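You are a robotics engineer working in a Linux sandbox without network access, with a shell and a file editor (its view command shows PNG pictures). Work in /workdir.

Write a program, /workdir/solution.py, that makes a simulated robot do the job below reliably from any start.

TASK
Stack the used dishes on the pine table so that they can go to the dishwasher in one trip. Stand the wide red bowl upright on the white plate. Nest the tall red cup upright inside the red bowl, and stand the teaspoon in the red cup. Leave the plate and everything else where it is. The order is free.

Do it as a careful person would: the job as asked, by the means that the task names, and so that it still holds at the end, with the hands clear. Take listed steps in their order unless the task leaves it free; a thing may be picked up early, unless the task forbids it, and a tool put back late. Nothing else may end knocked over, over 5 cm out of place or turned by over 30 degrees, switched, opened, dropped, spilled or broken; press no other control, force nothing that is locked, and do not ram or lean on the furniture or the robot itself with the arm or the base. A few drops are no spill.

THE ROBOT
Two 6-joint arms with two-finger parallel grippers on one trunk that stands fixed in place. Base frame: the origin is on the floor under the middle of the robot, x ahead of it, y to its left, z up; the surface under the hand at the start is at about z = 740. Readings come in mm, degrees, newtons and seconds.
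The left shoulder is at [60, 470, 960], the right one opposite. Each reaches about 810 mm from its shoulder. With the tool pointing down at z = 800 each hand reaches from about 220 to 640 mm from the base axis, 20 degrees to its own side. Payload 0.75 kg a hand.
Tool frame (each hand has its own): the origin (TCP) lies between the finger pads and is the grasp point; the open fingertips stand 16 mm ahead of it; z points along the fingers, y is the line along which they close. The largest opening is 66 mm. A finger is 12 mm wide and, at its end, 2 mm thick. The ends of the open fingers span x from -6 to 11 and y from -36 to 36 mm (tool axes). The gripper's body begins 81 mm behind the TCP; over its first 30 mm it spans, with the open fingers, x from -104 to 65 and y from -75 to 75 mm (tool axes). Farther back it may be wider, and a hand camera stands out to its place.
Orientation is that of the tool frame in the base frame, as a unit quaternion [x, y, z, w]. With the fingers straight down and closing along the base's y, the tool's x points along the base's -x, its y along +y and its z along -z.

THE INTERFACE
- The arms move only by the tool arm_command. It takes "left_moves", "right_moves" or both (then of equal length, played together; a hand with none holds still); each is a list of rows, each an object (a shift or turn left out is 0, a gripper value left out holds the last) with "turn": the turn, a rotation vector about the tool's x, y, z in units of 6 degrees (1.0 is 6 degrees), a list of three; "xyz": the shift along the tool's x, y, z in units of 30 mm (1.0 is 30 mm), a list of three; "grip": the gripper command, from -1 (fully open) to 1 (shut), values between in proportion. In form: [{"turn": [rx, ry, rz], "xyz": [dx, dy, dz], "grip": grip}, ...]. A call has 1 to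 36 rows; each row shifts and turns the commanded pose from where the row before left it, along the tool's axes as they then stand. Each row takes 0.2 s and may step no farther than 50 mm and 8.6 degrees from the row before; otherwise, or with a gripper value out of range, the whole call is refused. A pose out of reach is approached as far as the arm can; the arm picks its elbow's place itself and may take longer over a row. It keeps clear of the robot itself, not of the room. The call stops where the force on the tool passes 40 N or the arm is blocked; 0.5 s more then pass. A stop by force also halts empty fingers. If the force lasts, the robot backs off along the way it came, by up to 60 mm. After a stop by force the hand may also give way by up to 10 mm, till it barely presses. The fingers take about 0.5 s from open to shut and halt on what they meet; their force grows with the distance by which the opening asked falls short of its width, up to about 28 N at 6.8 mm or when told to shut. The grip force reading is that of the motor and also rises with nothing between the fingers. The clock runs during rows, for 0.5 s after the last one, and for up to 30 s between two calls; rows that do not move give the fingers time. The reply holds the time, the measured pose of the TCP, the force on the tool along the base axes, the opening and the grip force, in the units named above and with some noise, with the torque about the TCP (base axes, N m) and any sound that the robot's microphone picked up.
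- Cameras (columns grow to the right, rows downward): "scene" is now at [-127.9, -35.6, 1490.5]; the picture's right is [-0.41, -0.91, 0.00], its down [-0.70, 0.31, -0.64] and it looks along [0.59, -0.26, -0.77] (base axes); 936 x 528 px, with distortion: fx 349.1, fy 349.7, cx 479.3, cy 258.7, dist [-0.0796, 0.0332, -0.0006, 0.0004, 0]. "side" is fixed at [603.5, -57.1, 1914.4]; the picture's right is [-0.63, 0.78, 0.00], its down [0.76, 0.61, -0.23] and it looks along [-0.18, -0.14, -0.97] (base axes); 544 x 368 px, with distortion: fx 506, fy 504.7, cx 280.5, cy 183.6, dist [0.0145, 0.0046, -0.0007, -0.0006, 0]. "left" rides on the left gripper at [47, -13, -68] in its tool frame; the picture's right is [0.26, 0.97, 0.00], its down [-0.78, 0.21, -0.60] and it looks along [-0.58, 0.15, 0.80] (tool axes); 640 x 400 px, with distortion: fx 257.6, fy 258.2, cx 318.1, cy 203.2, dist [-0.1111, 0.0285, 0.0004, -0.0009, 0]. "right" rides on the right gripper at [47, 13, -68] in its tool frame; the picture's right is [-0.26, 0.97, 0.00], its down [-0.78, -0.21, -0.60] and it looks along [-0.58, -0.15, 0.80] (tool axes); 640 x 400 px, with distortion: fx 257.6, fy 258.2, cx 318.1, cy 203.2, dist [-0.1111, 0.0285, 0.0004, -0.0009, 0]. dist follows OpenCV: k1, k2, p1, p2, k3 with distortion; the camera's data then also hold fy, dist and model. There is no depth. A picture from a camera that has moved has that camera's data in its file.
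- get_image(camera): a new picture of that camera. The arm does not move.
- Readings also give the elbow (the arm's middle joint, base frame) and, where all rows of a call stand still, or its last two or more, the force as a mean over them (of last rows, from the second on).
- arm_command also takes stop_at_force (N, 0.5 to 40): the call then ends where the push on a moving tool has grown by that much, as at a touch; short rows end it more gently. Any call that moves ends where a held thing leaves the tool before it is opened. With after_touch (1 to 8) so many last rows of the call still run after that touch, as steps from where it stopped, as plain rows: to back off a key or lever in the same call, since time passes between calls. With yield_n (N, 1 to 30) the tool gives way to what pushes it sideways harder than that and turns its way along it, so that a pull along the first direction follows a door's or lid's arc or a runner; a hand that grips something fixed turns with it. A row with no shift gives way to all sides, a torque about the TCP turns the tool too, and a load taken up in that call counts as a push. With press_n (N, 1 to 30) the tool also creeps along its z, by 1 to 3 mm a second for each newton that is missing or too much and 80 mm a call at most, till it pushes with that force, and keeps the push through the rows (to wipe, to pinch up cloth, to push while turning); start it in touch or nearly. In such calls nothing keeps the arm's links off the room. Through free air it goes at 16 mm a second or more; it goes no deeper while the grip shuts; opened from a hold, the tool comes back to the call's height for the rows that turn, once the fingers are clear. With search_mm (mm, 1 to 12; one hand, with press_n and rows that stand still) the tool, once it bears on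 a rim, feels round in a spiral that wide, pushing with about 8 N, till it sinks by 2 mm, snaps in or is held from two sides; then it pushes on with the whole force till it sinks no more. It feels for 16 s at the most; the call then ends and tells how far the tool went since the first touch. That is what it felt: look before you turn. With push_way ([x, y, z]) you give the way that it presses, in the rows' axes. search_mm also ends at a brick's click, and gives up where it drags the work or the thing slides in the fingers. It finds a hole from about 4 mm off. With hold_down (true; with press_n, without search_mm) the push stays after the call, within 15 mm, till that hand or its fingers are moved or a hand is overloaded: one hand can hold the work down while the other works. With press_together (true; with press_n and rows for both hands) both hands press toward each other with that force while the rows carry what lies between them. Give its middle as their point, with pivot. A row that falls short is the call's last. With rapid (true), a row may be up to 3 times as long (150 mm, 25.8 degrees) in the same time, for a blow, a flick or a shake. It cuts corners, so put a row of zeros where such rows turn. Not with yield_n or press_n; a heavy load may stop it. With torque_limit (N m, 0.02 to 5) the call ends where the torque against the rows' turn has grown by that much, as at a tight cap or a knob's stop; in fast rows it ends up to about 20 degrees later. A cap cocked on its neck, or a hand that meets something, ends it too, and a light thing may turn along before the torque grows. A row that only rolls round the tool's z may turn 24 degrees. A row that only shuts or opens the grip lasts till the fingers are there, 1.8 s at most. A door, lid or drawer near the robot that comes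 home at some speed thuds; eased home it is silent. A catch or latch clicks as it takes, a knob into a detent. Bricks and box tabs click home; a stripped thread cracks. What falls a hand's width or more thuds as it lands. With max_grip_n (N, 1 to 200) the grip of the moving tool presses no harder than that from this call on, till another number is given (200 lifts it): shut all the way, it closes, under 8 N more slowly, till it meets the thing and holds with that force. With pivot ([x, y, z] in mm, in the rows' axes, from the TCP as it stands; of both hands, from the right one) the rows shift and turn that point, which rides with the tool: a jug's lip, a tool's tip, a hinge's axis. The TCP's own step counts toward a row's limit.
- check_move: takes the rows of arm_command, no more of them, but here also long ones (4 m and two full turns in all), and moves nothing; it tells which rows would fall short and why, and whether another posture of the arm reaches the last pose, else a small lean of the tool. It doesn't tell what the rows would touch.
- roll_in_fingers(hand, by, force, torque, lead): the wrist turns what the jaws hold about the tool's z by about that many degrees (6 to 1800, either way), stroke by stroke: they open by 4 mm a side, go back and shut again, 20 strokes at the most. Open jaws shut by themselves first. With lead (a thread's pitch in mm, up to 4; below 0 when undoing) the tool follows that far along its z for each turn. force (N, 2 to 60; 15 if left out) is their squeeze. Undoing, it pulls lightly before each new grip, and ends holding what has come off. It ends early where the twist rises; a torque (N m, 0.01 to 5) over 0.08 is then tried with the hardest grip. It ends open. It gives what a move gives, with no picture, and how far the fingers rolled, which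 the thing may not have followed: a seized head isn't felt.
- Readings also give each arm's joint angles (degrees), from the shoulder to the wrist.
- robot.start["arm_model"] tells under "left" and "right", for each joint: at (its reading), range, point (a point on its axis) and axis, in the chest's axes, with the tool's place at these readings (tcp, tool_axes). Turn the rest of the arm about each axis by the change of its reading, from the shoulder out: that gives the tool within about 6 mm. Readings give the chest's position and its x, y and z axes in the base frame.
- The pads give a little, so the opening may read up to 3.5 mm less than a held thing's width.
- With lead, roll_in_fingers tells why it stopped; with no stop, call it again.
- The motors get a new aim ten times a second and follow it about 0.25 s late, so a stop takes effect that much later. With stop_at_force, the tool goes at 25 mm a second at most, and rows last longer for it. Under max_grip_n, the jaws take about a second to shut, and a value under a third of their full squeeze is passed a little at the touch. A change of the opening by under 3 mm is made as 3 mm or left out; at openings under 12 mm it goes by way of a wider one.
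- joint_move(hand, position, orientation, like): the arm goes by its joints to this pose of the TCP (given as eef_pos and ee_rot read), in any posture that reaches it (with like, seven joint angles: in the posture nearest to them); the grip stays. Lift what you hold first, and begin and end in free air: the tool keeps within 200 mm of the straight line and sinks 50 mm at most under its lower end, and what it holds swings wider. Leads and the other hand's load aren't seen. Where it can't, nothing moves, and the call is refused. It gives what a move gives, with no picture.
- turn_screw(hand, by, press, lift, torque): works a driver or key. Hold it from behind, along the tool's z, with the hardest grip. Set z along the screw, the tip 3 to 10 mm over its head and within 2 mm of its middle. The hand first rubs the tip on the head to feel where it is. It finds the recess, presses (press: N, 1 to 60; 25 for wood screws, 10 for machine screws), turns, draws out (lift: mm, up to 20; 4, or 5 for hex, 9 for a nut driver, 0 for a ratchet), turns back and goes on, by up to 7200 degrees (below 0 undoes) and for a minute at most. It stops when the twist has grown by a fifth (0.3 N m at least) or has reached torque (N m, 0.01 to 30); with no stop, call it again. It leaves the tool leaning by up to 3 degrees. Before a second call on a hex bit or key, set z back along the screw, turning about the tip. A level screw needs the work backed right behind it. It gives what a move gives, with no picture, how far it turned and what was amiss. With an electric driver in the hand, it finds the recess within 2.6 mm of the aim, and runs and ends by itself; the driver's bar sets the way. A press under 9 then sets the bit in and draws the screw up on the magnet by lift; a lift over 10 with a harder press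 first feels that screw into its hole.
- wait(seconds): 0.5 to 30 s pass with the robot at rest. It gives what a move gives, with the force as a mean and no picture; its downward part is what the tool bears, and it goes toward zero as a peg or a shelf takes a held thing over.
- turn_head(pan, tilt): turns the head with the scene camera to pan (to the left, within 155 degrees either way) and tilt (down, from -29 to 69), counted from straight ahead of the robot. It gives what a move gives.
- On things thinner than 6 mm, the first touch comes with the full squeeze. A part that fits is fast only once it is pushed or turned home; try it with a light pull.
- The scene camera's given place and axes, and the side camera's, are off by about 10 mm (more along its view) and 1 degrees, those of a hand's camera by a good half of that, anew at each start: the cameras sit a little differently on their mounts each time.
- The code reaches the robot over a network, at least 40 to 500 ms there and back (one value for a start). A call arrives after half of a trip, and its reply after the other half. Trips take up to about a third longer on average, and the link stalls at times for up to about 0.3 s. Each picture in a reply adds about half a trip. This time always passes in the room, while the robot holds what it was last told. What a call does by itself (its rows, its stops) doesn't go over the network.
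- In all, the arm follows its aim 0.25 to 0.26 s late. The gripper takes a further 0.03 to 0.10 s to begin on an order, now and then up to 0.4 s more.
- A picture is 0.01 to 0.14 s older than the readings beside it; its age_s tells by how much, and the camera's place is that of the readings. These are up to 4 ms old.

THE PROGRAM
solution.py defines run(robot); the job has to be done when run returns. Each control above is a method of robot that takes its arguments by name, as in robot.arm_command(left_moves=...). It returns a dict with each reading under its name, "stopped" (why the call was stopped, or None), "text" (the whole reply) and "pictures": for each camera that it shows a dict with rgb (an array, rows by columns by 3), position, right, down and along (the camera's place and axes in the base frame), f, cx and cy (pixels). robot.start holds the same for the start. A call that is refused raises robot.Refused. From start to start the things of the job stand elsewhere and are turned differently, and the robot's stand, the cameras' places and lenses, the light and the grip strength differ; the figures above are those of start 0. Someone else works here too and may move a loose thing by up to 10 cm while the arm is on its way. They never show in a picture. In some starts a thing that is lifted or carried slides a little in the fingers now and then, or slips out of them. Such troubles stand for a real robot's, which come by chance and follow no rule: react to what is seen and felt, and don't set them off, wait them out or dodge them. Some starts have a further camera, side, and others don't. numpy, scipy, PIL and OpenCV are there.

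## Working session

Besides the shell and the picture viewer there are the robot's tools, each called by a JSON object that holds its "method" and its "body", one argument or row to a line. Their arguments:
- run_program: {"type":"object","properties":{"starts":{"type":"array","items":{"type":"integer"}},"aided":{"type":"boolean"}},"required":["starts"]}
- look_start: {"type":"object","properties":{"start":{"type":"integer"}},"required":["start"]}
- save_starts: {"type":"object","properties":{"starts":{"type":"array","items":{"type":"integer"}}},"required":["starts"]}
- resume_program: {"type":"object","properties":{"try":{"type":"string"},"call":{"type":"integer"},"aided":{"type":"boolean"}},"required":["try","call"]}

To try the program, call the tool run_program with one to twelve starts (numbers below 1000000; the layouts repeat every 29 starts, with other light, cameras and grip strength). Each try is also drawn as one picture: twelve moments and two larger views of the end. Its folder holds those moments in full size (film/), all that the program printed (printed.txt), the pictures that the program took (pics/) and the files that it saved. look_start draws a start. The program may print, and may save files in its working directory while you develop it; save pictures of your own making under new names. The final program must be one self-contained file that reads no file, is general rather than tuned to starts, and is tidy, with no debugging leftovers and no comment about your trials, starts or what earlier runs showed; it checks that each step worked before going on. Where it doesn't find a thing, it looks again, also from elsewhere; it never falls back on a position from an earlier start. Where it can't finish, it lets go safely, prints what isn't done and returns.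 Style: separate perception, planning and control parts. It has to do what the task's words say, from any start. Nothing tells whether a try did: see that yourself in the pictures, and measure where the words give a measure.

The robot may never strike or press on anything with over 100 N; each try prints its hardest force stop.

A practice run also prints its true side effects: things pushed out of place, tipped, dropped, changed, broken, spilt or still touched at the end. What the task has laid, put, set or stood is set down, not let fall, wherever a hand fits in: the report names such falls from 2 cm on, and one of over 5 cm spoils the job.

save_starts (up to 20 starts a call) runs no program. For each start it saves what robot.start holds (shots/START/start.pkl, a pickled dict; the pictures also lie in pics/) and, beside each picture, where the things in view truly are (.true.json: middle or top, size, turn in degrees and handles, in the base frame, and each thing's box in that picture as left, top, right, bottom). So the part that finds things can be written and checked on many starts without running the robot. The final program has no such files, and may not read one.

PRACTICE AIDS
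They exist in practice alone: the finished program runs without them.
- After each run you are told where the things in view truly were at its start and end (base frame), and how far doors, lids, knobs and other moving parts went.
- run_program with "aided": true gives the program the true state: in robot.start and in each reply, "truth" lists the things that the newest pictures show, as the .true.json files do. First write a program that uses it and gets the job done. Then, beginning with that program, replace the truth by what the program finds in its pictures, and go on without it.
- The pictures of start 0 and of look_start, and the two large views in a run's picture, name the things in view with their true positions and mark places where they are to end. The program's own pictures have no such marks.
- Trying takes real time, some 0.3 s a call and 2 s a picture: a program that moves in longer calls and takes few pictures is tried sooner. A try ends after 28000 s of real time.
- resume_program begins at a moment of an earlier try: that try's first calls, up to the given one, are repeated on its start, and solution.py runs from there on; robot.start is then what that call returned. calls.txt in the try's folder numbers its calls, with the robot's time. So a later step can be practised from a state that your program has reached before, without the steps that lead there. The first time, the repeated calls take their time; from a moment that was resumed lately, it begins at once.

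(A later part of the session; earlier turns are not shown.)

View /workdir/v/a.png

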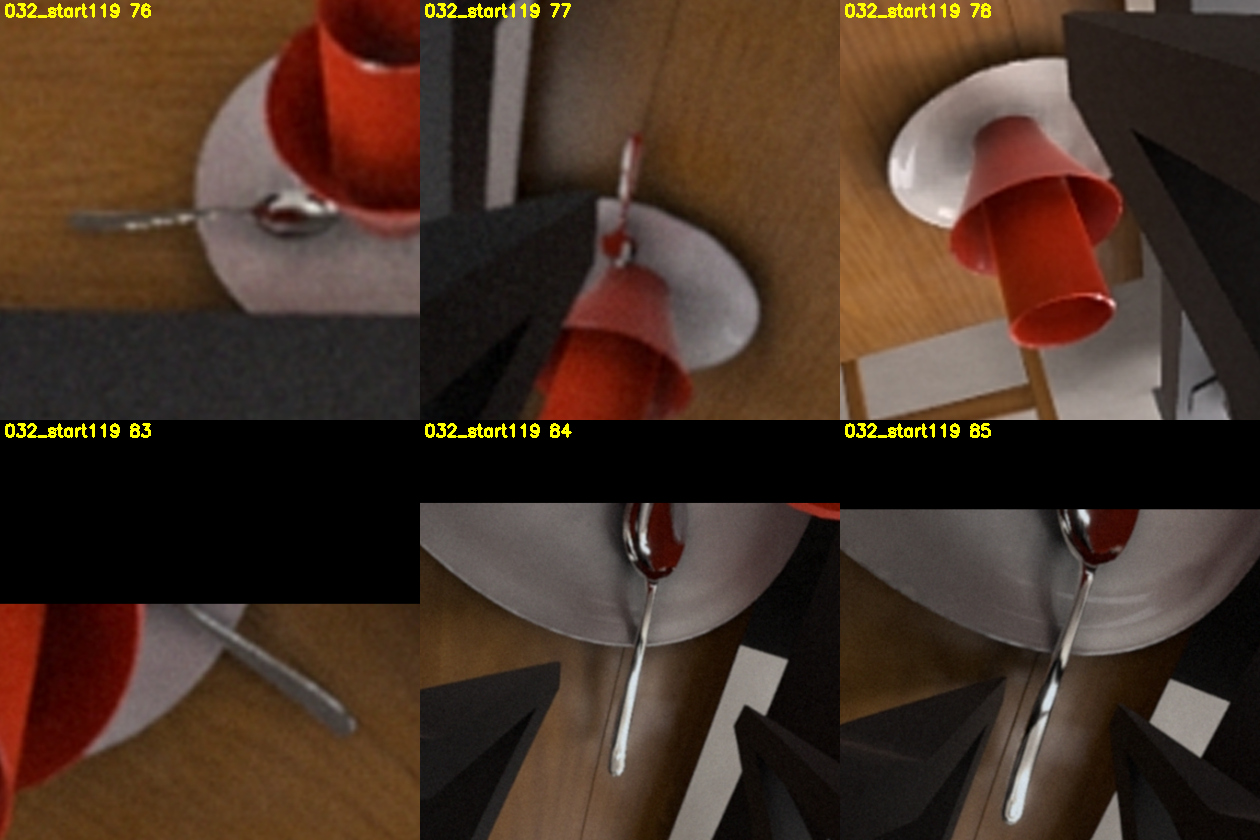

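```bash
cd /workdir && wc -l src/*.py && cat src/p1_geometry.py
```

```text
    70 src/base0.py
    70 src/dev.py
    29 src/exp1.py
    29 src/exp2.py
    27 src/exp3.py
    18 src/exp4.py
   349 src/p1_geometry.py
   628 src/p2_perception.py
   429 src/p3_planning.py
   179 src/p4_control.py
   476 src/p5_job.py
    82 src/vis0.py
    14 src/x1.py
    30 src/x2.py
    32 src/x3.py
    20 src/x4.py
    54 src/x5.py
     2 src/x6.py
    33 src/x7.py
  2571 total
"""Stack the dishes: the bowl on the plate, the cup in the bowl, the teaspoon in the cup.

Parts: geometry and models, perception, planning, control, and the job itself.
Units are mm and degrees; poses are 4 x 4 matrices in the base frame.
"""
from dataclasses import dataclass, field, replace
from itertools import product

import cv2
import numpy as np
from scipy.spatial import cKDTree
from scipy.spatial.transform import Rotation

# ======================================================================================
# Geometry and models
# ======================================================================================

X, Y, Z = np.eye(3)
SIDES = ("left", "right")
TABLE_Z = 740.0
PLATFORM_TOP, PLATFORM_FRONT = 833.0, 192.0  # the slab that the arms stand on
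TRUNK_FRONT = 25.0


class Trouble(Exception):
    """A step did not work; the job looks again and tries anew."""


def other_side(side):
    return SIDES[1 - SIDES.index(side)]


def unit(v):
    return v / np.maximum(np.linalg.norm(v, axis=-1, keepdims=True), 1e-9)


def grid(*axes):
    """All combinations of the values on the axes, one to a row."""
    return np.stack(np.meshgrid(*axes, indexing="ij"), -1).reshape(-1, len(axes)).astype(float)


def span(half, step):
    return np.arange(-half, half + step / 2, step)


def shift(offset):
    offset = np.asarray(offset, float)
    pose = np.tile(np.eye(4), offset.shape[:-1] + (1, 1))
    pose[..., :3, 3] = offset
    return pose


def spin(rotvec):
    """The pose that turns by a rotation vector."""
    rotvec = np.asarray(rotvec, float)
    pose = shift(np.zeros(rotvec.shape))
    matrices = Rotation.from_rotvec(np.nan_to_num(rotvec).reshape(-1, 3), degrees=True).as_matrix()
    pose[..., :3, :3] = matrices.reshape(rotvec.shape + (3,))
    return pose


def turn(axis, angle):
    return spin(np.asarray(angle, float)[..., None] * axis)


def rotvec_of(pose):
    return Rotation.from_matrix(pose[..., :3, :3]).as_rotvec(degrees=True)


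def inverse(pose):
    back = shift(np.zeros(pose.shape[:-2] + (3,)))
    back[..., :3, :3] = np.swapaxes(pose[..., :3, :3], -1, -2)
    return back @ shift(-pose[..., :3, 3])


def carry(pose, points):
    """Points (n, 3) given in the frames of the poses, in the base frame."""
    return points @ np.swapaxes(pose[..., :3, :3], -1, -2) + pose[..., None, :3, 3]


def twist_about(point, twist):
    """The motion that turns by twist[:3] about the point and shifts by twist[3:]."""
    return shift(point + twist[3:]) @ spin(twist[:3]) @ shift(-point)


def blend(start, end, parts):
    """Poses on the straight way from one pose to another."""
    parts = np.asarray(parts, float)[:, None]
    poses = start @ spin(parts * rotvec_of(inverse(start) @ end))
    poses[:, :3, 3] = start[:3, 3] + parts * (end[:3, 3] - start[:3, 3])
    return poses


def resample(rows, marks, at):
    """Interpolate the rows, which belong to the marks, at other marks."""
    return np.stack([np.interp(at, marks, column) for column in np.transpose(rows)], -1)


def angle_between(a, b):
    return np.degrees(np.arccos(np.clip(np.sum(unit(a) * unit(b), -1), -1, 1)))


def upright_to(axis):
    """The least turn that takes z to the axis."""
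    return spin(unit(np.cross(Z, axis) + 1e-7 * X) * np.asarray(angle_between(axis, Z))[..., None])


def as_balls(points, radius=0.0):
    return np.concatenate([points, np.broadcast_to(radius, points.shape[:-1])[..., None]], -1)


def circle(radius, height, count):
    a = np.arange(count) * 2 * np.pi / count
    return np.c_[radius * np.cos(a), radius * np.sin(a), np.full(count, float(height))]


@dataclass(frozen=True)
class Shape:
    """A dish as a thin shell of revolution about z, with its foot at z = 0."""

    name: str
    colour: str
    heights: tuple
    radii: tuple
    floor_radius: float
    floor_height: float

    @property
    def height(self):
        return self.heights[-1]

    @property
    def rim(self):
        return self.radii[-1]

    def radius(self, z):
        return np.interp(z, self.heights, self.radii)

    def slope(self, z):
        return (self.radius(z + 1) - self.radius(z - 1)) / 2

    def skin(self, scale=1.0):
        """Points spread over the wall."""
        levels = np.linspace(3, self.height - 1, 6)
        return np.concatenate([circle(self.radius(z) * scale, z, 16) for z in levels])

    def distance(self, points):
        """Distance from points in the dish's frame to its wall or floor."""
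        z, r = points[..., 2], np.hypot(points[..., 0], points[..., 1])
        beyond = np.maximum(np.maximum(z - self.height, -z), 0)
        wall = np.hypot(beyond, r - self.radius(z) + WALL / 2) - WALL / 2
        floor = np.hypot(np.maximum(r - self.floor_radius, 0),
                         np.maximum(np.maximum(z - self.floor_height, -z), 0))
        return np.minimum(wall, floor)


WALL = 2.5
PLATE = Shape("plate", "white", (0, 7, 20), (60, 70, 99.7), 62, 6.5)
BOWL = Shape("bowl", "red", (0, 6, 15, 25, 40, 55, 72, 89),
             (28, 29.7, 31.2, 34.2, 40.3, 46.4, 53.9, 63.1), 26.3, 8)
CUP = Shape("cup", "red", (0, 6, 40, 75, 110, 146), (28.4, 31.5, 32.7, 33.5, 34.3, 35.5), 28.4, 7)
SUPPORT = {BOWL: PLATE, CUP: BOWL}
SEAT = {BOWL: 6.5, CUP: 19.0}  # height of a dish's foot over the foot of its support
PLAY = {BOWL: 20.0, CUP: 10.0}  # how far from the middle of its support a dish may stand


@dataclass
class Dish:
    """A dish, and how sure its pose is: across (mm), in height (mm) and in tilt (degrees)."""

    shape: Shape
    pose: np.ndarray
    doubt: tuple = (30.0, 0.3, 0.1)

    @property
    def foot(self):
        return self.pose[:3, 3]

    @property
    def tilt(self):
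        return angle_between(self.pose[:3, 2], Z)

    def local(self, points):
        return (points - self.foot) @ self.pose[:3, :3]

    def moved_from(self, pose):
        """How far the foot or the rim lies from where it would in another pose."""
        axis = np.array([0 * Z, self.shape.height * Z])
        return np.linalg.norm(carry(self.pose, axis) - carry(pose, axis), axis=1).max()


# The spoon's frame has its origin under the handle's end, x toward its bowl and z up.
# Its cross-sections are: x, half its width, z.
SPOON = np.array([[0, 3.5, 2.5], [10, 4.7, 2], [22, 4.8, 2.3], [50, 3.9, 7.2], [86, 2.4, 13], [96, 4, 11.5],
                  [103, 10, 10.5], [111, 13.6, 10], [119, 14.5, 10], [127, 12.8, 10], [135, 8, 10], [140, 2, 10]])
SPOON_TIP = SPOON[-1] * [1, 0, 1]
SPOON_MIDDLE = np.array([70.0, 0, 0])


def spoon_axis(x):
    """Points on the spoon's middle line."""
    return np.stack([x, 0 * x, np.interp(x, SPOON[:, 0], SPOON[:, 2])], -1)


def spoon_points():
    """Points along both edges of the spoon."""
    return np.r_[SPOON, SPOON * [1, -1, 1]]


# The hand in the tool frame. A finger's cross-sections are: z, least x, greatest x, thickness.
FULL_OPENING = 66.0
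FINGER = np.array([[16, -1, 9, 2], [0, -4, 13, 7], [-20, -10, 18, 14], [-40, -21, 27, 24],
                   [-60, -28, 28, 27]], float)
FINGER_OUTLINE = np.array([[-6, 0, -14], [-0.7, 0, 16], [8.9, 0, 16], [8.9, 1.6, 16], [16.3, 11, -14]])
PAD_X = 4.0
PINCH = np.array([PAD_X, 0, 4])  # where the pads hold the spoon
HAND_BALLS = np.array(
    [[0, y, -88, 27] for y in (-58, -30, 0, 30, 58)]
    + [[50, y, -78, 17] for y in (-13, 13)]
    + [[-88, 0, -113, 32], [-50, 0, -115, 25], [0, 0, -125, 38], [0, 0, -165, 40], [0, 0, -200, 42]],
    float)


def finger_points(opening, step=5.0):
    """Points along the edges of both fingers."""
    z = np.arange(16, -61, -step)
    low, high, thick = (np.interp(-z, -FINGER[:, 0], FINGER[:, k]) for k in (1, 2, 3))
    return np.concatenate([np.c_[x, sign * (opening / 2 + y), z]
                           for x in (low, high) for y in (0 * z, thick) for sign in (-1, 1)])


class Kinematics:
    """A six-joint arm with a roll, pitch, roll wrist. All methods take batches."""

    JOINTS = [0, 1, 3, 4, 5, 6]  # the third of the seven readings is a fixed joint
    LINK_TO_TOOL = turn(Y, 90)

    def __init__(self, model, chest):
        points, axes = np.array(model["point"]), np.array(model["axis"])
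        self.shoulder = points[1] + chest
        upper = points[3] - points[1]
        self.upper = np.linalg.norm(upper)
        self.fore = np.linalg.norm(points[5] - points[3])
        self.hand = np.linalg.norm(model["tcp"] - points[5])
        self.sense = np.sign(axes[0][2])
        self.crank = np.degrees(np.arcsin(unit(upper) @ np.cross(axes[1], Z))) - model["at"][1]
        self.low, self.high = np.array(model["range"])[self.JOINTS].T

    def frames(self, q):
        """The frame after each joint, with x along the link, and last the tool's."""
        waist = shift(self.shoulder) @ turn(Z, self.sense * q[..., 0])
        upper = waist @ turn(Y, q[..., 1] + self.crank - 90)
        fore = upper @ shift(self.upper * X) @ turn(Y, q[..., 2] - self.crank)
        rolled = fore @ shift(self.fore * X) @ turn(X, self.sense * q[..., 3])
        pitched = rolled @ turn(Y, q[..., 4])
        hand = pitched @ turn(X, self.sense * q[..., 5])
        return waist, upper, fore, rolled, pitched, hand, hand @ shift(self.hand * X) @ self.LINK_TO_TOOL

    def forward(self, q):
        return self.frames(q)[-1]

    def links(self, q):
        """Balls that cover the upper arm and the forearm."""
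        _, upper, fore, *_ = self.frames(q)
        parts = np.linspace(0.15, 1, 6)[:, None] * X
        return as_balls(np.concatenate([carry(upper, parts * self.upper), carry(fore, parts * self.fore)], -2), 48.0)

    def twists(self, q, point):
        """For each joint, the turn and the shift of the point that one degree gives (6 x 6)."""
        columns = []
        for frame, axis in zip(self.frames(q), (Z * self.sense, Y, Y, X * self.sense, Y, X * self.sense)):
            axis = frame[:3, :3] @ axis
            columns.append(np.r_[axis, np.radians(np.cross(axis, point - frame[:3, 3]))])
        return np.array(columns).T

    def solve(self, pose):
        """Joint angles for a pose of the tool, elbow up and wrist bent down; NaN out of reach."""
        wrist = pose[..., :3, 3] - self.hand * pose[..., :3, 2] - self.shoulder
        reach = np.linalg.norm(wrist, axis=-1)
        reach = np.where((reach < self.upper + self.fore) & (reach > 100), reach, np.nan)
        waist = np.degrees(np.arctan2(wrist[..., 1], wrist[..., 0]))
        lift = np.arccos((self.upper**2 + reach**2 - self.fore**2) / (2 * self.upper * reach))
        bend = np.arccos((reach**2 - self.upper**2 - self.fore**2) / (2 * self.upper * self.fore))
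        shoulder = 90 - np.degrees(np.arcsin(wrist[..., 2] / reach) + lift) - self.crank
        elbow = np.degrees(bend) + self.crank
        rest = turn(Y, 90 - shoulder - elbow) @ turn(Z, -waist) @ pose @ inverse(self.LINK_TO_TOOL)
        pitch = np.degrees(np.arccos(np.clip(rest[..., 0, 0], -1, 1)))
        roll = np.degrees(np.arctan2(rest[..., 1, 0], -rest[..., 2, 0]))
        twist = np.degrees(np.arctan2(rest[..., 0, 1], rest[..., 0, 2]))
        return np.stack([self.sense * waist, shoulder, elbow, self.sense * roll, pitch, self.sense * twist], -1)


@dataclass
class Load:
    """A thing in a hand: a dish's shape, or None for the spoon, and the tool's pose in its frame."""

    side: str
    shape: Shape
    grip: np.ndarray

    def points(self, tool):
        """Points that the thing takes up, for poses of the tool; the spoon may also swing down."""
        if self.shape:
            return carry(tool @ inverse(self.grip), self.shape.skin())
        overhang = SPOON_TIP[0] - 2 * carry(self.grip, PINCH[None])[0, 0]
        plumb = carry(tool, PINCH[None]) - np.linspace(0, 1.2 * max(overhang, 0), 5)[:, None] * Z
        plumb[..., 2] = np.maximum(plumb[..., 2], TABLE_Z + 40)
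        return np.concatenate([carry(tool @ inverse(self.grip), spoon_points()), plumb], -2)


@dataclass
class Scene:
    """What is known to be on the table."""

    dishes: dict = field(default_factory=dict)  # Shape -> Dish
    spoon: np.ndarray = None  # its pose, if it has been found
    clutter: cKDTree = None  # points that fill the other things
    spots: np.ndarray = None  # points on the table, well inside its edge

    def seat(self, shape):
        """Where a dish's foot belongs."""
        return self.dishes[SUPPORT[shape]].foot + SEAT[shape] * Z

    def seated(self, shape):
        """Whether a dish stands upright in the middle of its support."""
        if shape not in self.dishes or SUPPORT[shape] not in self.dishes:
            return False
        dish = self.dishes[shape]
        miss = dish.foot - self.seat(shape)
        return np.hypot(*miss[:2]) < PLAY[shape] and abs(miss[2]) < 9 and dish.tilt < 7

    def rests_in(self, shape, other):
        """Whether one dish is in or over another."""
        return np.hypot(*self.dishes[other].local(self.dishes[shape].foot)[:2]) < other.rim

    def without(self, *shapes):
        return replace(self, dishes={shape: dish for shape, dish in self.dishes.items() if shape not in shapes})

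    def clearance(self, balls):
        """Least distance from balls (..., n, 4) to the platform and the things on the table."""
        points = np.nan_to_num(balls[..., :3])
        gaps = np.hypot(np.maximum(points[..., 0] - PLATFORM_FRONT, 0), np.maximum(points[..., 2] - PLATFORM_TOP, 0))
        for dish in self.dishes.values():
            gaps = np.minimum(gaps, dish.shape.distance(dish.local(points)))
        if self.clutter is not None:
            gaps = np.minimum(gaps, self.clutter.query(points, distance_upper_bound=100)[0])
        return (gaps - balls[..., 3]).min(-1)
```

```bash
cd /workdir && sed -n 1,420p src/p2_perception.py
```

```text
# ======================================================================================
# Perception
# ======================================================================================

def ramp(value, zero, one):
    return np.clip((value - zero) / (one - zero), 0, 1).astype(np.float32)


class View:
    """A picture, its camera, and for each pixel how much it looks like each material."""

    def __init__(self, camera, picture, joints=None):
        self.camera, self.joints = camera, joints
        self.image = np.asarray(picture["rgb"], np.float32)
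        self.size = np.array(self.image.shape[1::-1])
        axes = np.array([picture["right"], picture["down"], picture["along"]]).T
        self.given = shift(picture["position"]) @ spin(Rotation.from_matrix(axes).as_rotvec(degrees=True))
        self.pose = self.given
        self.focus = np.array([picture["f"], picture.get("fy", picture["f"])], float)
        self.centre = np.array([picture["cx"], picture["cy"]], float)
        self.lens = np.array(picture.get("dist", np.zeros(5)), float)
        self.maps = self._materials()
        self.maps["robot"] = self.maps["dark"]

    def _materials(self):
        r, g, b = cv2.GaussianBlur(self.image, (0, 0), 0.7).transpose(2, 0, 1)
        pine = (r > 50) & (g > 0.5 * r) & (g < 0.78 * r) & (b < 0.5 * r)
        level = 110.0
        if pine.sum() > 2000:  # the table top sets the white balance and the exposure
            g = g * 0.65 / np.median(g[pine] / r[pine])
            b = b * 0.34 / np.median(b[pine] / r[pine])
            level = np.median(r[pine])
        green, blue, light = (g + 3) / (r + 4), b / (r + 4), r / level
        pink = ramp((g - b) / np.maximum(r - b, 1), 0.22, 0.1) * ramp(green, 0.75, 0.6) * ramp(light, 0.7, 1)
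        red = np.maximum(ramp(green, 0.56, 0.36), pink) * ramp(r - g, 6, 14)
        steel = np.maximum(ramp(blue, 0.4, 0.7), ramp(light, 0.35, 0.15)) * (1 - red)
        return {
            "red": red,
            "tone": np.dstack([np.log(light + 0.1), 2.5 * np.minimum(blue, 1), steel]).astype(np.float32),
            "white": ramp(b / level, 0.55, 0.95) * ramp(blue, 0.55, 0.68) * (1 - red),
            "dark": ramp(light, 0.8, 0.6) * ramp(green, 0.5, 0.6) * ramp(blue, 0.45, 0.6) * ramp(g - np.maximum(r, b), 16, 8),
            "wood": ramp(green, 0.46, 0.54) * ramp(green, 0.9, 0.82) * ramp(blue, 0.7, 0.55) * (1 - red),
        }

    @property
    def eye(self):
        return self.pose[:3, 3]

    def project(self, points):
        return self.pixels((points - self.eye) @ self.pose[:3, :3])

    def pixels(self, points):
        """Pixels of points in the camera's frame; what lies behind it lands far outside."""
        depth = np.maximum(points[..., 2], 1e-3)
        x, y = np.clip(points[..., 0] / depth, -3, 3), np.clip(points[..., 1] / depth, -3, 3)
        k1, k2, p1, p2, k3 = self.lens
        r2 = np.minimum(x * x + y * y, 4)
        gain = 1 + r2 * (k1 + r2 * (k2 + r2 * k3))
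        bent = np.stack([x * gain + 2 * p1 * x * y + p2 * (r2 + 2 * x * x),
                         y * gain + p1 * (r2 + 2 * y * y) + 2 * p2 * x * y], -1)
        return bent * self.focus + self.centre

    def onto_plane(self, pixels, height):
        """Where the rays through the pixels meet a level plane."""
        matrix = np.array([[self.focus[0], 0, self.centre[0]], [0, self.focus[1], self.centre[1]], [0, 0, 1]])
        flat = cv2.undistortPoints(np.asarray(pixels, float).reshape(-1, 1, 2), matrix, self.lens)[:, 0]
        rays = np.c_[flat, np.ones(len(flat))] @ self.pose[:3, :3].T
        return self.eye + rays * ((height - self.eye[2]) / np.minimum(rays[:, 2:], -1e-3))

    def shows(self, pixels, border=3):
        return ((pixels > border) & (pixels < self.size - 1 - border)).all(-1)

    def mark_robot(self, balls, solids=()):
        """Note which pixels the robot may cover, given as balls and as the corners of convex solids."""
        mask = np.zeros(self.image.shape[:2], np.uint8)
        depths = (balls[:, :3] - self.eye) @ self.pose[:3, 2]
        for pixel, depth, radius in zip(self.project(balls[:, :3]), depths, balls[:, 3]):
            if depth > 1.5 * radius:
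                cv2.circle(mask, tuple(pixel.astype(int)), int(self.focus[0] * radius / depth), 1, -1)
        for corners in solids:
            cv2.fillConvexPoly(mask, cv2.convexHull(self.project(corners).astype(np.int32)), 1)
        self.maps["robot"] = np.maximum(self.maps["dark"], cv2.dilate(mask, np.ones((5, 5))))

    def silhouette(self, dish, grow=0):
        """Mask of the pixels that a dish covers."""
        mask = np.zeros(self.image.shape[:2], np.uint8)
        rings = [self.project(carry(dish.pose, circle(r + grow, z, 32)))
                 for z, r in zip(dish.shape.heights, dish.shape.radii)]
        for pair in zip(rings, rings[1:]):
            cv2.fillConvexPoly(mask, cv2.convexHull(np.round(np.concatenate(pair)).astype(np.int32)), 1)
        return mask


def sample(layer, pixels):
    """Bilinear look-up at pixels of any shape; zero outside the picture."""
    flat = pixels.reshape(-1, 2).astype(np.float32)
    padded = np.zeros((-(-max(len(flat), 1) // 1024) * 1024, 2), np.float32)
    padded[:len(flat)] = flat
    values = cv2.remap(layer, padded.reshape(-1, 1024, 2), None, cv2.INTER_LINEAR)
    return values.reshape((len(padded),) + layer.shape[2:])[:len(flat)].reshape(pixels.shape[:-1] + layer.shape[2:])


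def climb(score, start, steps, rounds=3):
    """Maximise score(rows of parameters) on ever finer grids round the start."""
    best, steps = np.array(start, float), np.array(steps, float)
    offsets = grid(*[span(2, 1)] * len(best))
    offsets = offsets[np.argsort(np.abs(offsets).sum(1), kind="stable")]
    for _ in range(rounds):
        trials = best + offsets * steps
        scores = score(trials)
        best, steps = trials[np.argmax(scores)], steps / 2
    return best, scores.max()


def find_mount(view, tool, opening):
    """How far a hand camera sits from its given place, in its own axes, judged by the fingertips."""
    parts = np.linspace(0.1, 0.9, 12)[:, None]
    points, tangents = [], []
    for sign, k in product((1, -1), (0, 1, 3)):
        a, b = (FINGER_OUTLINE[k:k + 2] + opening / 2 * Y) * [1, sign, 1]
        points.append(a + parts * (b - a))
        tangents.append(0 * parts + 0.1 * sign * unit(b - a))
    points, tangents = np.concatenate(points), np.concatenate(tangents)
    seen, ahead = (carry(inverse(view.given) @ tool, p) for p in (points, points + tangents))
    normals = unit(view.pixels(ahead) - view.pixels(seen))[:, ::-1] * [1, -1]

    def contrast(blur):
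        shade = np.log(cv2.GaussianBlur(view.image[..., 0], (0, 0), blur) + 10)

        def score(shifts):
            pixels = view.pixels(seen - shifts[:, None])
            outer, inner = (sample(shade, pixels + sign * 1.5 * blur * normals) for sign in (1, -1))
            return np.tanh((outer - inner) / 0.8).mean(-1)
        return score

    shifts = grid(span(14, 2), span(14, 2), span(22, 2))
    return climb(contrast(1.0), shifts[np.argmax(contrast(2.2)(shifts))], [1, 1, 1], 4)


# ---- Dishes: a coarse search by colour, then a fit of their outlines -----------------

def hidden(shape, eye, points, hollow=False):
    """Which points a dish hides from the eye, all in the dish's frame."""
    way = points[:, None] + unit(eye - points)[:, None] * (1.5 + 260 * np.linspace(0, 1, 40) ** 2)[:, None]
    level = (way[..., 2] > 0) & (way[..., 2] < shape.height)
    outside = np.hypot(way[..., 0], way[..., 1]) - shape.radius(way[..., 2])
    within = (level & (outside < -0.7)).any(1)
    return within & (level & (outside > -WALL)).any(1) if hollow else within


def outline(shape, eye):
    """Points on a dish's outline and inner floor edge, their tangents, and which are of the floor."""
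    points = [circle(shape.rim, shape.height, 90)]
    if shape.colour == "white":
        return points[0], np.cross(Z, points[0]), np.zeros(90, bool)
    points.append(circle(shape.radii[0], 0, 44))
    tangents = [np.cross(Z, ring) for ring in points]
    z = np.arange(2.0, shape.height - 1, 4)
    cosine = (shape.radius(z) + shape.slope(z) * (eye[2] - z)) / max(np.hypot(*eye[:2]), 1e-3)
    z, cosine = z[np.abs(cosine) < 0.97], cosine[np.abs(cosine) < 0.97]
    for sign in (-1, 1):
        a = np.arctan2(eye[1], eye[0]) + sign * np.arccos(cosine)
        points.append(np.c_[shape.radius(z) * np.cos(a), shape.radius(z) * np.sin(a), z])
        tangents.append(np.c_[shape.slope(z) * np.cos(a), shape.slope(z) * np.sin(a), np.ones(len(z))])
    points, tangents = np.concatenate(points), np.concatenate(tangents)
    keep = ~hidden(shape, eye, points)
    for behind in (8, 25, 90):  # an edge in front of the same dish has too little contrast
        keep &= ~hidden(shape, eye, points + behind * unit(points - eye))
    floor = circle(shape.floor_radius, shape.floor_height, 44)
    floor = floor[~hidden(shape, eye, floor, hollow=True)]
    return (np.r_[points[keep], floor], np.r_[tangents[keep], np.cross(Z, floor)],
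            np.arange(keep.sum() + len(floor)) >= keep.sum())


@dataclass
class Edges:
    """Outline points of a dish, with the edge pixels and normals that were found for them."""

    points: np.ndarray
    pixels: np.ndarray
    normals: np.ndarray
    expected: int  # how many outline points were in clear view


def find_edges(view, dish, others, reach):
    """Look for a dish's edges up to reach pixels to both sides of where they should be.

    Most are steps in colour. The floor's edge, and edges in front of a dish of the same colour,
    are only steps in brightness, and are looked for once the dish is nearly in place.
    """
    points, tangents, floor = outline(dish.shape, dish.local(view.eye))
    world = carry(dish.pose, points)
    twins = np.zeros(view.image.shape[:2], np.float32)
    keep = view.shows(view.project(world))
    for other in others:
        if other.shape is not PLATE:
            keep &= ~hidden(other.shape, other.local(view.eye), other.local(world), hollow=True)
        if other.shape.colour == dish.shape.colour:
            twins = np.maximum(twins, view.silhouette(other, 2))
    faint = floor | (sample(twins, view.project(world)) > 0.5)
    keep &= ~faint | (reach < 4)
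    points, tangents, floor, faint = points[keep], tangents[keep], floor[keep], faint[keep]
    pixels = view.project(world[keep])
    along = unit(view.project(carry(dish.pose, points + 0.1 * unit(tangents))) - pixels)
    normals = along[:, ::-1] * [1, -1]
    outward = view.project(carry(dish.pose, points * [1.01, 1.01, 1])) - pixels
    normals *= np.sign(np.sum(normals * outward, 1))[:, None]

    offsets = span(reach + 2.5, 0.5)
    line = pixels[:, None] + normals[:, None] * offsets[:, None]
    colours, member, dark = (sample(layer, line) for layer in
                             (view.image, view.maps[dish.shape.colour], view.maps["dark"]))
    shade = np.log(colours[..., 0] + 8)
    brighter = np.tanh((shade[:, 8:-2] - shade[:, 2:-8]) / 0.4)
    step = np.select([floor[:, None], faint[:, None]],
                     [brighter, np.abs(brighter) * member[:, 10:] * member[:, :-10]], member[:, :-10] - member[:, 10:])
    best = np.argmax(step - 0.2 * np.abs(offsets[5:-5]) / reach, 1)
    rows, window = np.arange(len(points))[:, None], best[:, None] + np.arange(11)
    near = colours[rows, window]
    profile = np.einsum("ijk,ik->ij", near, near[:, -2:].mean(1) - near[:, :2].mean(1))
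    weights = np.maximum(np.diff(profile), 0) ** 2
    offset = offsets[best + 5] + weights @ span(2.25, 0.5) / (weights.sum(1) + 1e-9)
    found = pixels + normals * offset[:, None]
    good = (step[rows[:, 0], best] > 0.5) & view.shows(found)
    good &= faint | (dark[rows, window].max(1) < 0.5) & (sample(twins, found) < 0.5)
    clear = ~faint & (sample(view.maps["robot"], line).max(1) < 0.5)
    if dish.shape is PLATE:  # its edge does not show against glare or a pale floor
        clear &= member[:, -1] < 0.3
    return Edges(points[good], found[good], normals[good], int(np.sum(good | clear)))


def evidence(view, shape, others, blur=0.0):
    """Per pixel: 1 where it has the dish's colour, 0 where something may hide it, else -1."""
    layer = 2 * view.maps[shape.colour] - 1
    layer = np.where(layer < 0, layer * (1 - view.maps["robot"]), layer)
    if shape is PLATE:
        layer *= 1 - view.maps["red"]
    for other in others:
        if other.shape.colour == shape.colour:
            layer *= 1 - view.silhouette(other, 2)
    return cv2.GaussianBlur(layer, (0, 0), blur) if blur else layer


def likeness(view, layer, shape, poses):
    """How well a dish in each of the poses agrees with the evidence; 1 is a full match."""
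    def mean(values, points, judge=lambda v: v):
        seen = carry(inverse(view.pose) @ poses, points)
        return judge(sample(values, view.pixels(seen))).mean(-1)

    def strict(v):
        return np.where(v < 0, 2.5 * v, v)

    if shape is not PLATE:
        return mean(layer, shape.skin(0.93), strict)
    face = np.r_[circle(0.93 * shape.rim, shape.height, 32), circle(0.6 * shape.rim, shape.floor_height, 12)]
    halo = circle(1.15 * shape.rim, shape.height, 32)
    return np.minimum(mean(layer, face, strict), 2 * mean(view.maps["wood"], halo)) \
        - 0.5 * mean(view.maps["white"], halo)


class Rig:
    """Estimates where the hands and the cameras truly are, from pictures of the dishes.

    The state holds the scene camera's twist, and for each arm its joint offsets, the shift
    of its base and the twist of its camera on the mount. It is refined with every good look.
    """

    ARM_SPREAD = [1, 0.8, 1, 2.5, 2.5, 4] + [4] * 3 + [0.6] * 3 + [7] * 3
    SPREAD = np.array([1.2] * 3 + [14] * 3 + ARM_SPREAD * 2)
    VIEW_SPREAD = {"scene": [0.05] * 3 + [0.7] * 3, "left": [0.3] * 3 + [1.5] * 3, "right": [0.3] * 3 + [1.5] * 3}

    def __init__(self, kinematics):
        self.kinematics = kinematics
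        self.state = np.zeros(len(self.SPREAD))
        self.information = np.diag(1 / self.SPREAD**2)

    @staticmethod
    def _slots(side):
        first = 6 + 15 * SIDES.index(side)
        return slice(first, first + 6), slice(first + 6, first + 9), slice(first + 9, first + 15)

    def hand_pose(self, side, joints):
        offsets, base, _ = self._slots(side)
        return shift(self.state[base]) @ self.kinematics[side].forward(joints + self.state[offsets])

    def joints_for(self, side, pose):
        offsets, base, _ = self._slots(side)
        return self.kinematics[side].solve(shift(-self.state[base]) @ pose) - self.state[offsets]

    def learn_mount(self, side, displacement):
        """Take in a direct measurement of a hand camera's shift, given in the camera's axes."""
        rows = np.zeros((3, len(self.state)))
        rows[:, self._slots(side)[2]] = np.c_[[[0, 1.6, 0], [-1.6, 0, 0], [0, 0, 0]], np.eye(3)]
        self.information = self.information + rows.T @ rows
        self.state = self.state + np.linalg.solve(self.information, rows.T @ (displacement - rows @ self.state))

    def place(self, view, state=None):
        """Set a view's camera pose. Returns how its twist depends on the state."""
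        state = self.state if state is None else state
        pose, slopes, mount = view.given, np.zeros((6, len(state))), slice(0, 6)
        if view.camera in SIDES:
            arm = self.kinematics[view.camera]
            offsets, base, mount = self._slots(view.camera)
            pose = shift(state[base]) @ arm.forward(view.joints + state[offsets]) \
                @ inverse(arm.forward(view.joints)) @ pose
            slopes[:, offsets] = arm.twists(view.joints + state[offsets], pose[:3, 3])
            slopes[3:, base] = np.eye(3)
        view.pose = pose @ shift(state[mount][3:]) @ spin(state[mount][:3])
        slopes[:, mount] = np.kron(np.eye(2), pose[:3, :3])
        return slopes

    def aim(self, view, dishes):
        """The turn of a not yet calibrated camera that brings the dishes onto their colours."""
        self.place(view)
        layers = [evidence(view, dish.shape, [], 2.0) for dish in dishes]

        def score(turns):
            back = shift(view.eye) @ spin(-turns) @ shift(-view.eye)
            return sum(likeness(view, layer, dish.shape, back @ dish.pose) for dish, layer in zip(dishes, layers))

        turns = grid(*[span(12, 2)] * 3)
        return climb(score, turns[np.argmax(score(turns) - 0.01 * np.linalg.norm(turns, axis=1))], [1] * 3, 2)[0]

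    def fit(self, views, dishes, learn=False, turns=None, reaches=(9, 5, 3, 2, 2)):
        """Fit cameras and dishes to the outlines in all views at once.

        Returns the dishes and, for each, the count of outline points that match and the
        count of those that should.
        """
        known = len(self.state)
        first_dish = known + 6 * len(views)
        spread = np.concatenate([self.VIEW_SPREAD[view.camera] for view in views]
                                + [np.array(dish.doubt)[[2, 2, 2, 0, 0, 1]] for dish in dishes])
        prior = np.diag(np.r_[np.zeros(known), 1 / spread**2])
        prior[:known, :known] = self.information
        mean = np.r_[self.state, np.zeros(len(spread))]
        guess = mean.copy()
        for i, view_turn in enumerate(turns or []):
            guess[known + 6 * i:known + 6 * i + 3] = view_turn

        def arrange():
            slopes = []
            for i, view in enumerate(views):
                own = slice(known + 6 * i, known + 6 * i + 6)
                slopes.append(np.zeros((6, len(guess))))
                slopes[i][:, :known], slopes[i][:, own] = self.place(view, guess[:known]), np.eye(6)
                view.pose = twist_about(view.eye, guess[own]) @ view.pose
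            return slopes, [replace(dish, pose=twist_about(dish.foot, twist) @ dish.pose)
                            for dish, twist in zip(dishes, guess[first_dish:].reshape(-1, 6))]

        slopes, fitted = arrange()
        for reach in reaches:
            matches = {(i, j): find_edges(view, dish, fitted[:j] + fitted[j + 1:], reach)
                       for (i, view), (j, dish) in product(enumerate(views), enumerate(fitted))}
            for _ in range(3):
                normal, pull = prior.copy(), prior @ (mean - guess)
                counts = np.zeros((len(dishes), 2))
                for (i, j), edges in matches.items():
                    world = carry(fitted[j].pose, edges.points)
                    pixels = views[i].project(world)
                    error = np.sum((pixels - edges.pixels) * edges.normals, 1)
                    gain = np.stack([np.sum((views[i].project(world + 0.1 * axis) - pixels) * edges.normals, 1)
                                     for axis in (X, Y, Z)], 1) / 0.1
                    rows = -np.c_[np.radians(np.cross(world - views[i].eye, gain)), gain] @ slopes[i]
                    rows[:, first_dish + 6 * j:first_dish + 6 * j + 6] = \
                        np.c_[np.radians(np.cross(world - fitted[j].foot, gain)), gain]
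                    noise = np.hypot(0.15 * reach, 0.4 * np.linalg.norm(gain, axis=1))
                    weight = 0.25 / (noise**2 + error**2 / 4)
                    normal += rows.T @ (rows * weight[:, None])
                    pull -= rows.T @ (error * weight)
                    counts[j] += np.sum(np.abs(error) < 3 * noise), edges.expected
                guess = guess + np.linalg.solve(normal, pull)
                slopes, fitted = arrange()

        surprise = (guess - mean) @ prior @ (guess - mean)
        if learn and counts[:, 0].sum() > 0.75 * counts[:, 1].sum() and surprise < 60:
            self.state = guess[:known]
            self.information = np.linalg.inv(np.linalg.inv(normal)[:known, :known])
        return fitted, counts


def resting(shape, pose):
    """A guess at a dish that is in no hand; on the table its height and tilt are sure."""
    if pose[2, 3] < TABLE_Z + 3 and angle_between(pose[:3, 2], Z) < 4:
        return Dish(shape, shift([*pose[:2, 3], TABLE_Z]))
    return Dish(shape, pose, (30, 5, 5))


def guess_dish(views, shape, found):
    """The likeliest place of an upright dish by its colour: on its support, or anywhere on the table."""
    poses = shift(grid(np.arange(200, 900, 10), span(650, 10), [TABLE_Z]))
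    bonus = np.zeros(len(poses))
    support = found.get(SUPPORT.get(shape))
    if support is not None:
        apart = np.linalg.norm(poses[:, :3, 3] - support.foot, axis=1) > support.shape.rim + shape.radii[0] - 10
        seats = shift(support.foot + grid(span(30, 6), span(30, 6), [SEAT[shape]]))
        poses, bonus = np.r_[poses[apart], seats], np.r_[bonus[apart], np.full(len(seats), 0.05)]
    scores = bonus + sum(likeness(view, evidence(view, shape, found.values()), shape, poses) for view in views)
    return resting(shape, poses[np.argmax(scores)]) if scores.max() > 0.3 else None


def tumbled_guesses(views, shape, others):
    """A few likely poses of a dish that may lean or lie in any way."""
    layers = [evidence(view, shape, others) for view in views]

    def poses(rows):
        """From the place of the middle and the turn about x and y."""
        return shift(rows[:, :3]) @ spin(np.c_[rows[:, 3:], 0 * rows[:, 0]]) @ shift(-shape.height / 2 * Z)

    def score(rows):
        trials = poses(rows)
        sunk = np.maximum(TABLE_Z - carry(trials, shape.skin())[..., 2].min(1), 0)
        return sum(likeness(view, layer, shape, trials) for view, layer in zip(views, layers)) - 0.02 * sunk

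    middles = grid(np.arange(200, 900, 16), span(650, 16), TABLE_Z + np.arange(35, 260, 16))
    red = sum(sample(evidence(view, shape, [], 2.0), view.project(middles)) for view in views)
    middles = middles[np.argsort(-red)[:min(np.sum(red > max(0.6 * red.max(), 0.5)), 700)]]
    if not len(middles):
        return []
    tilts = grid(span(110, 22), span(110, 22))
```

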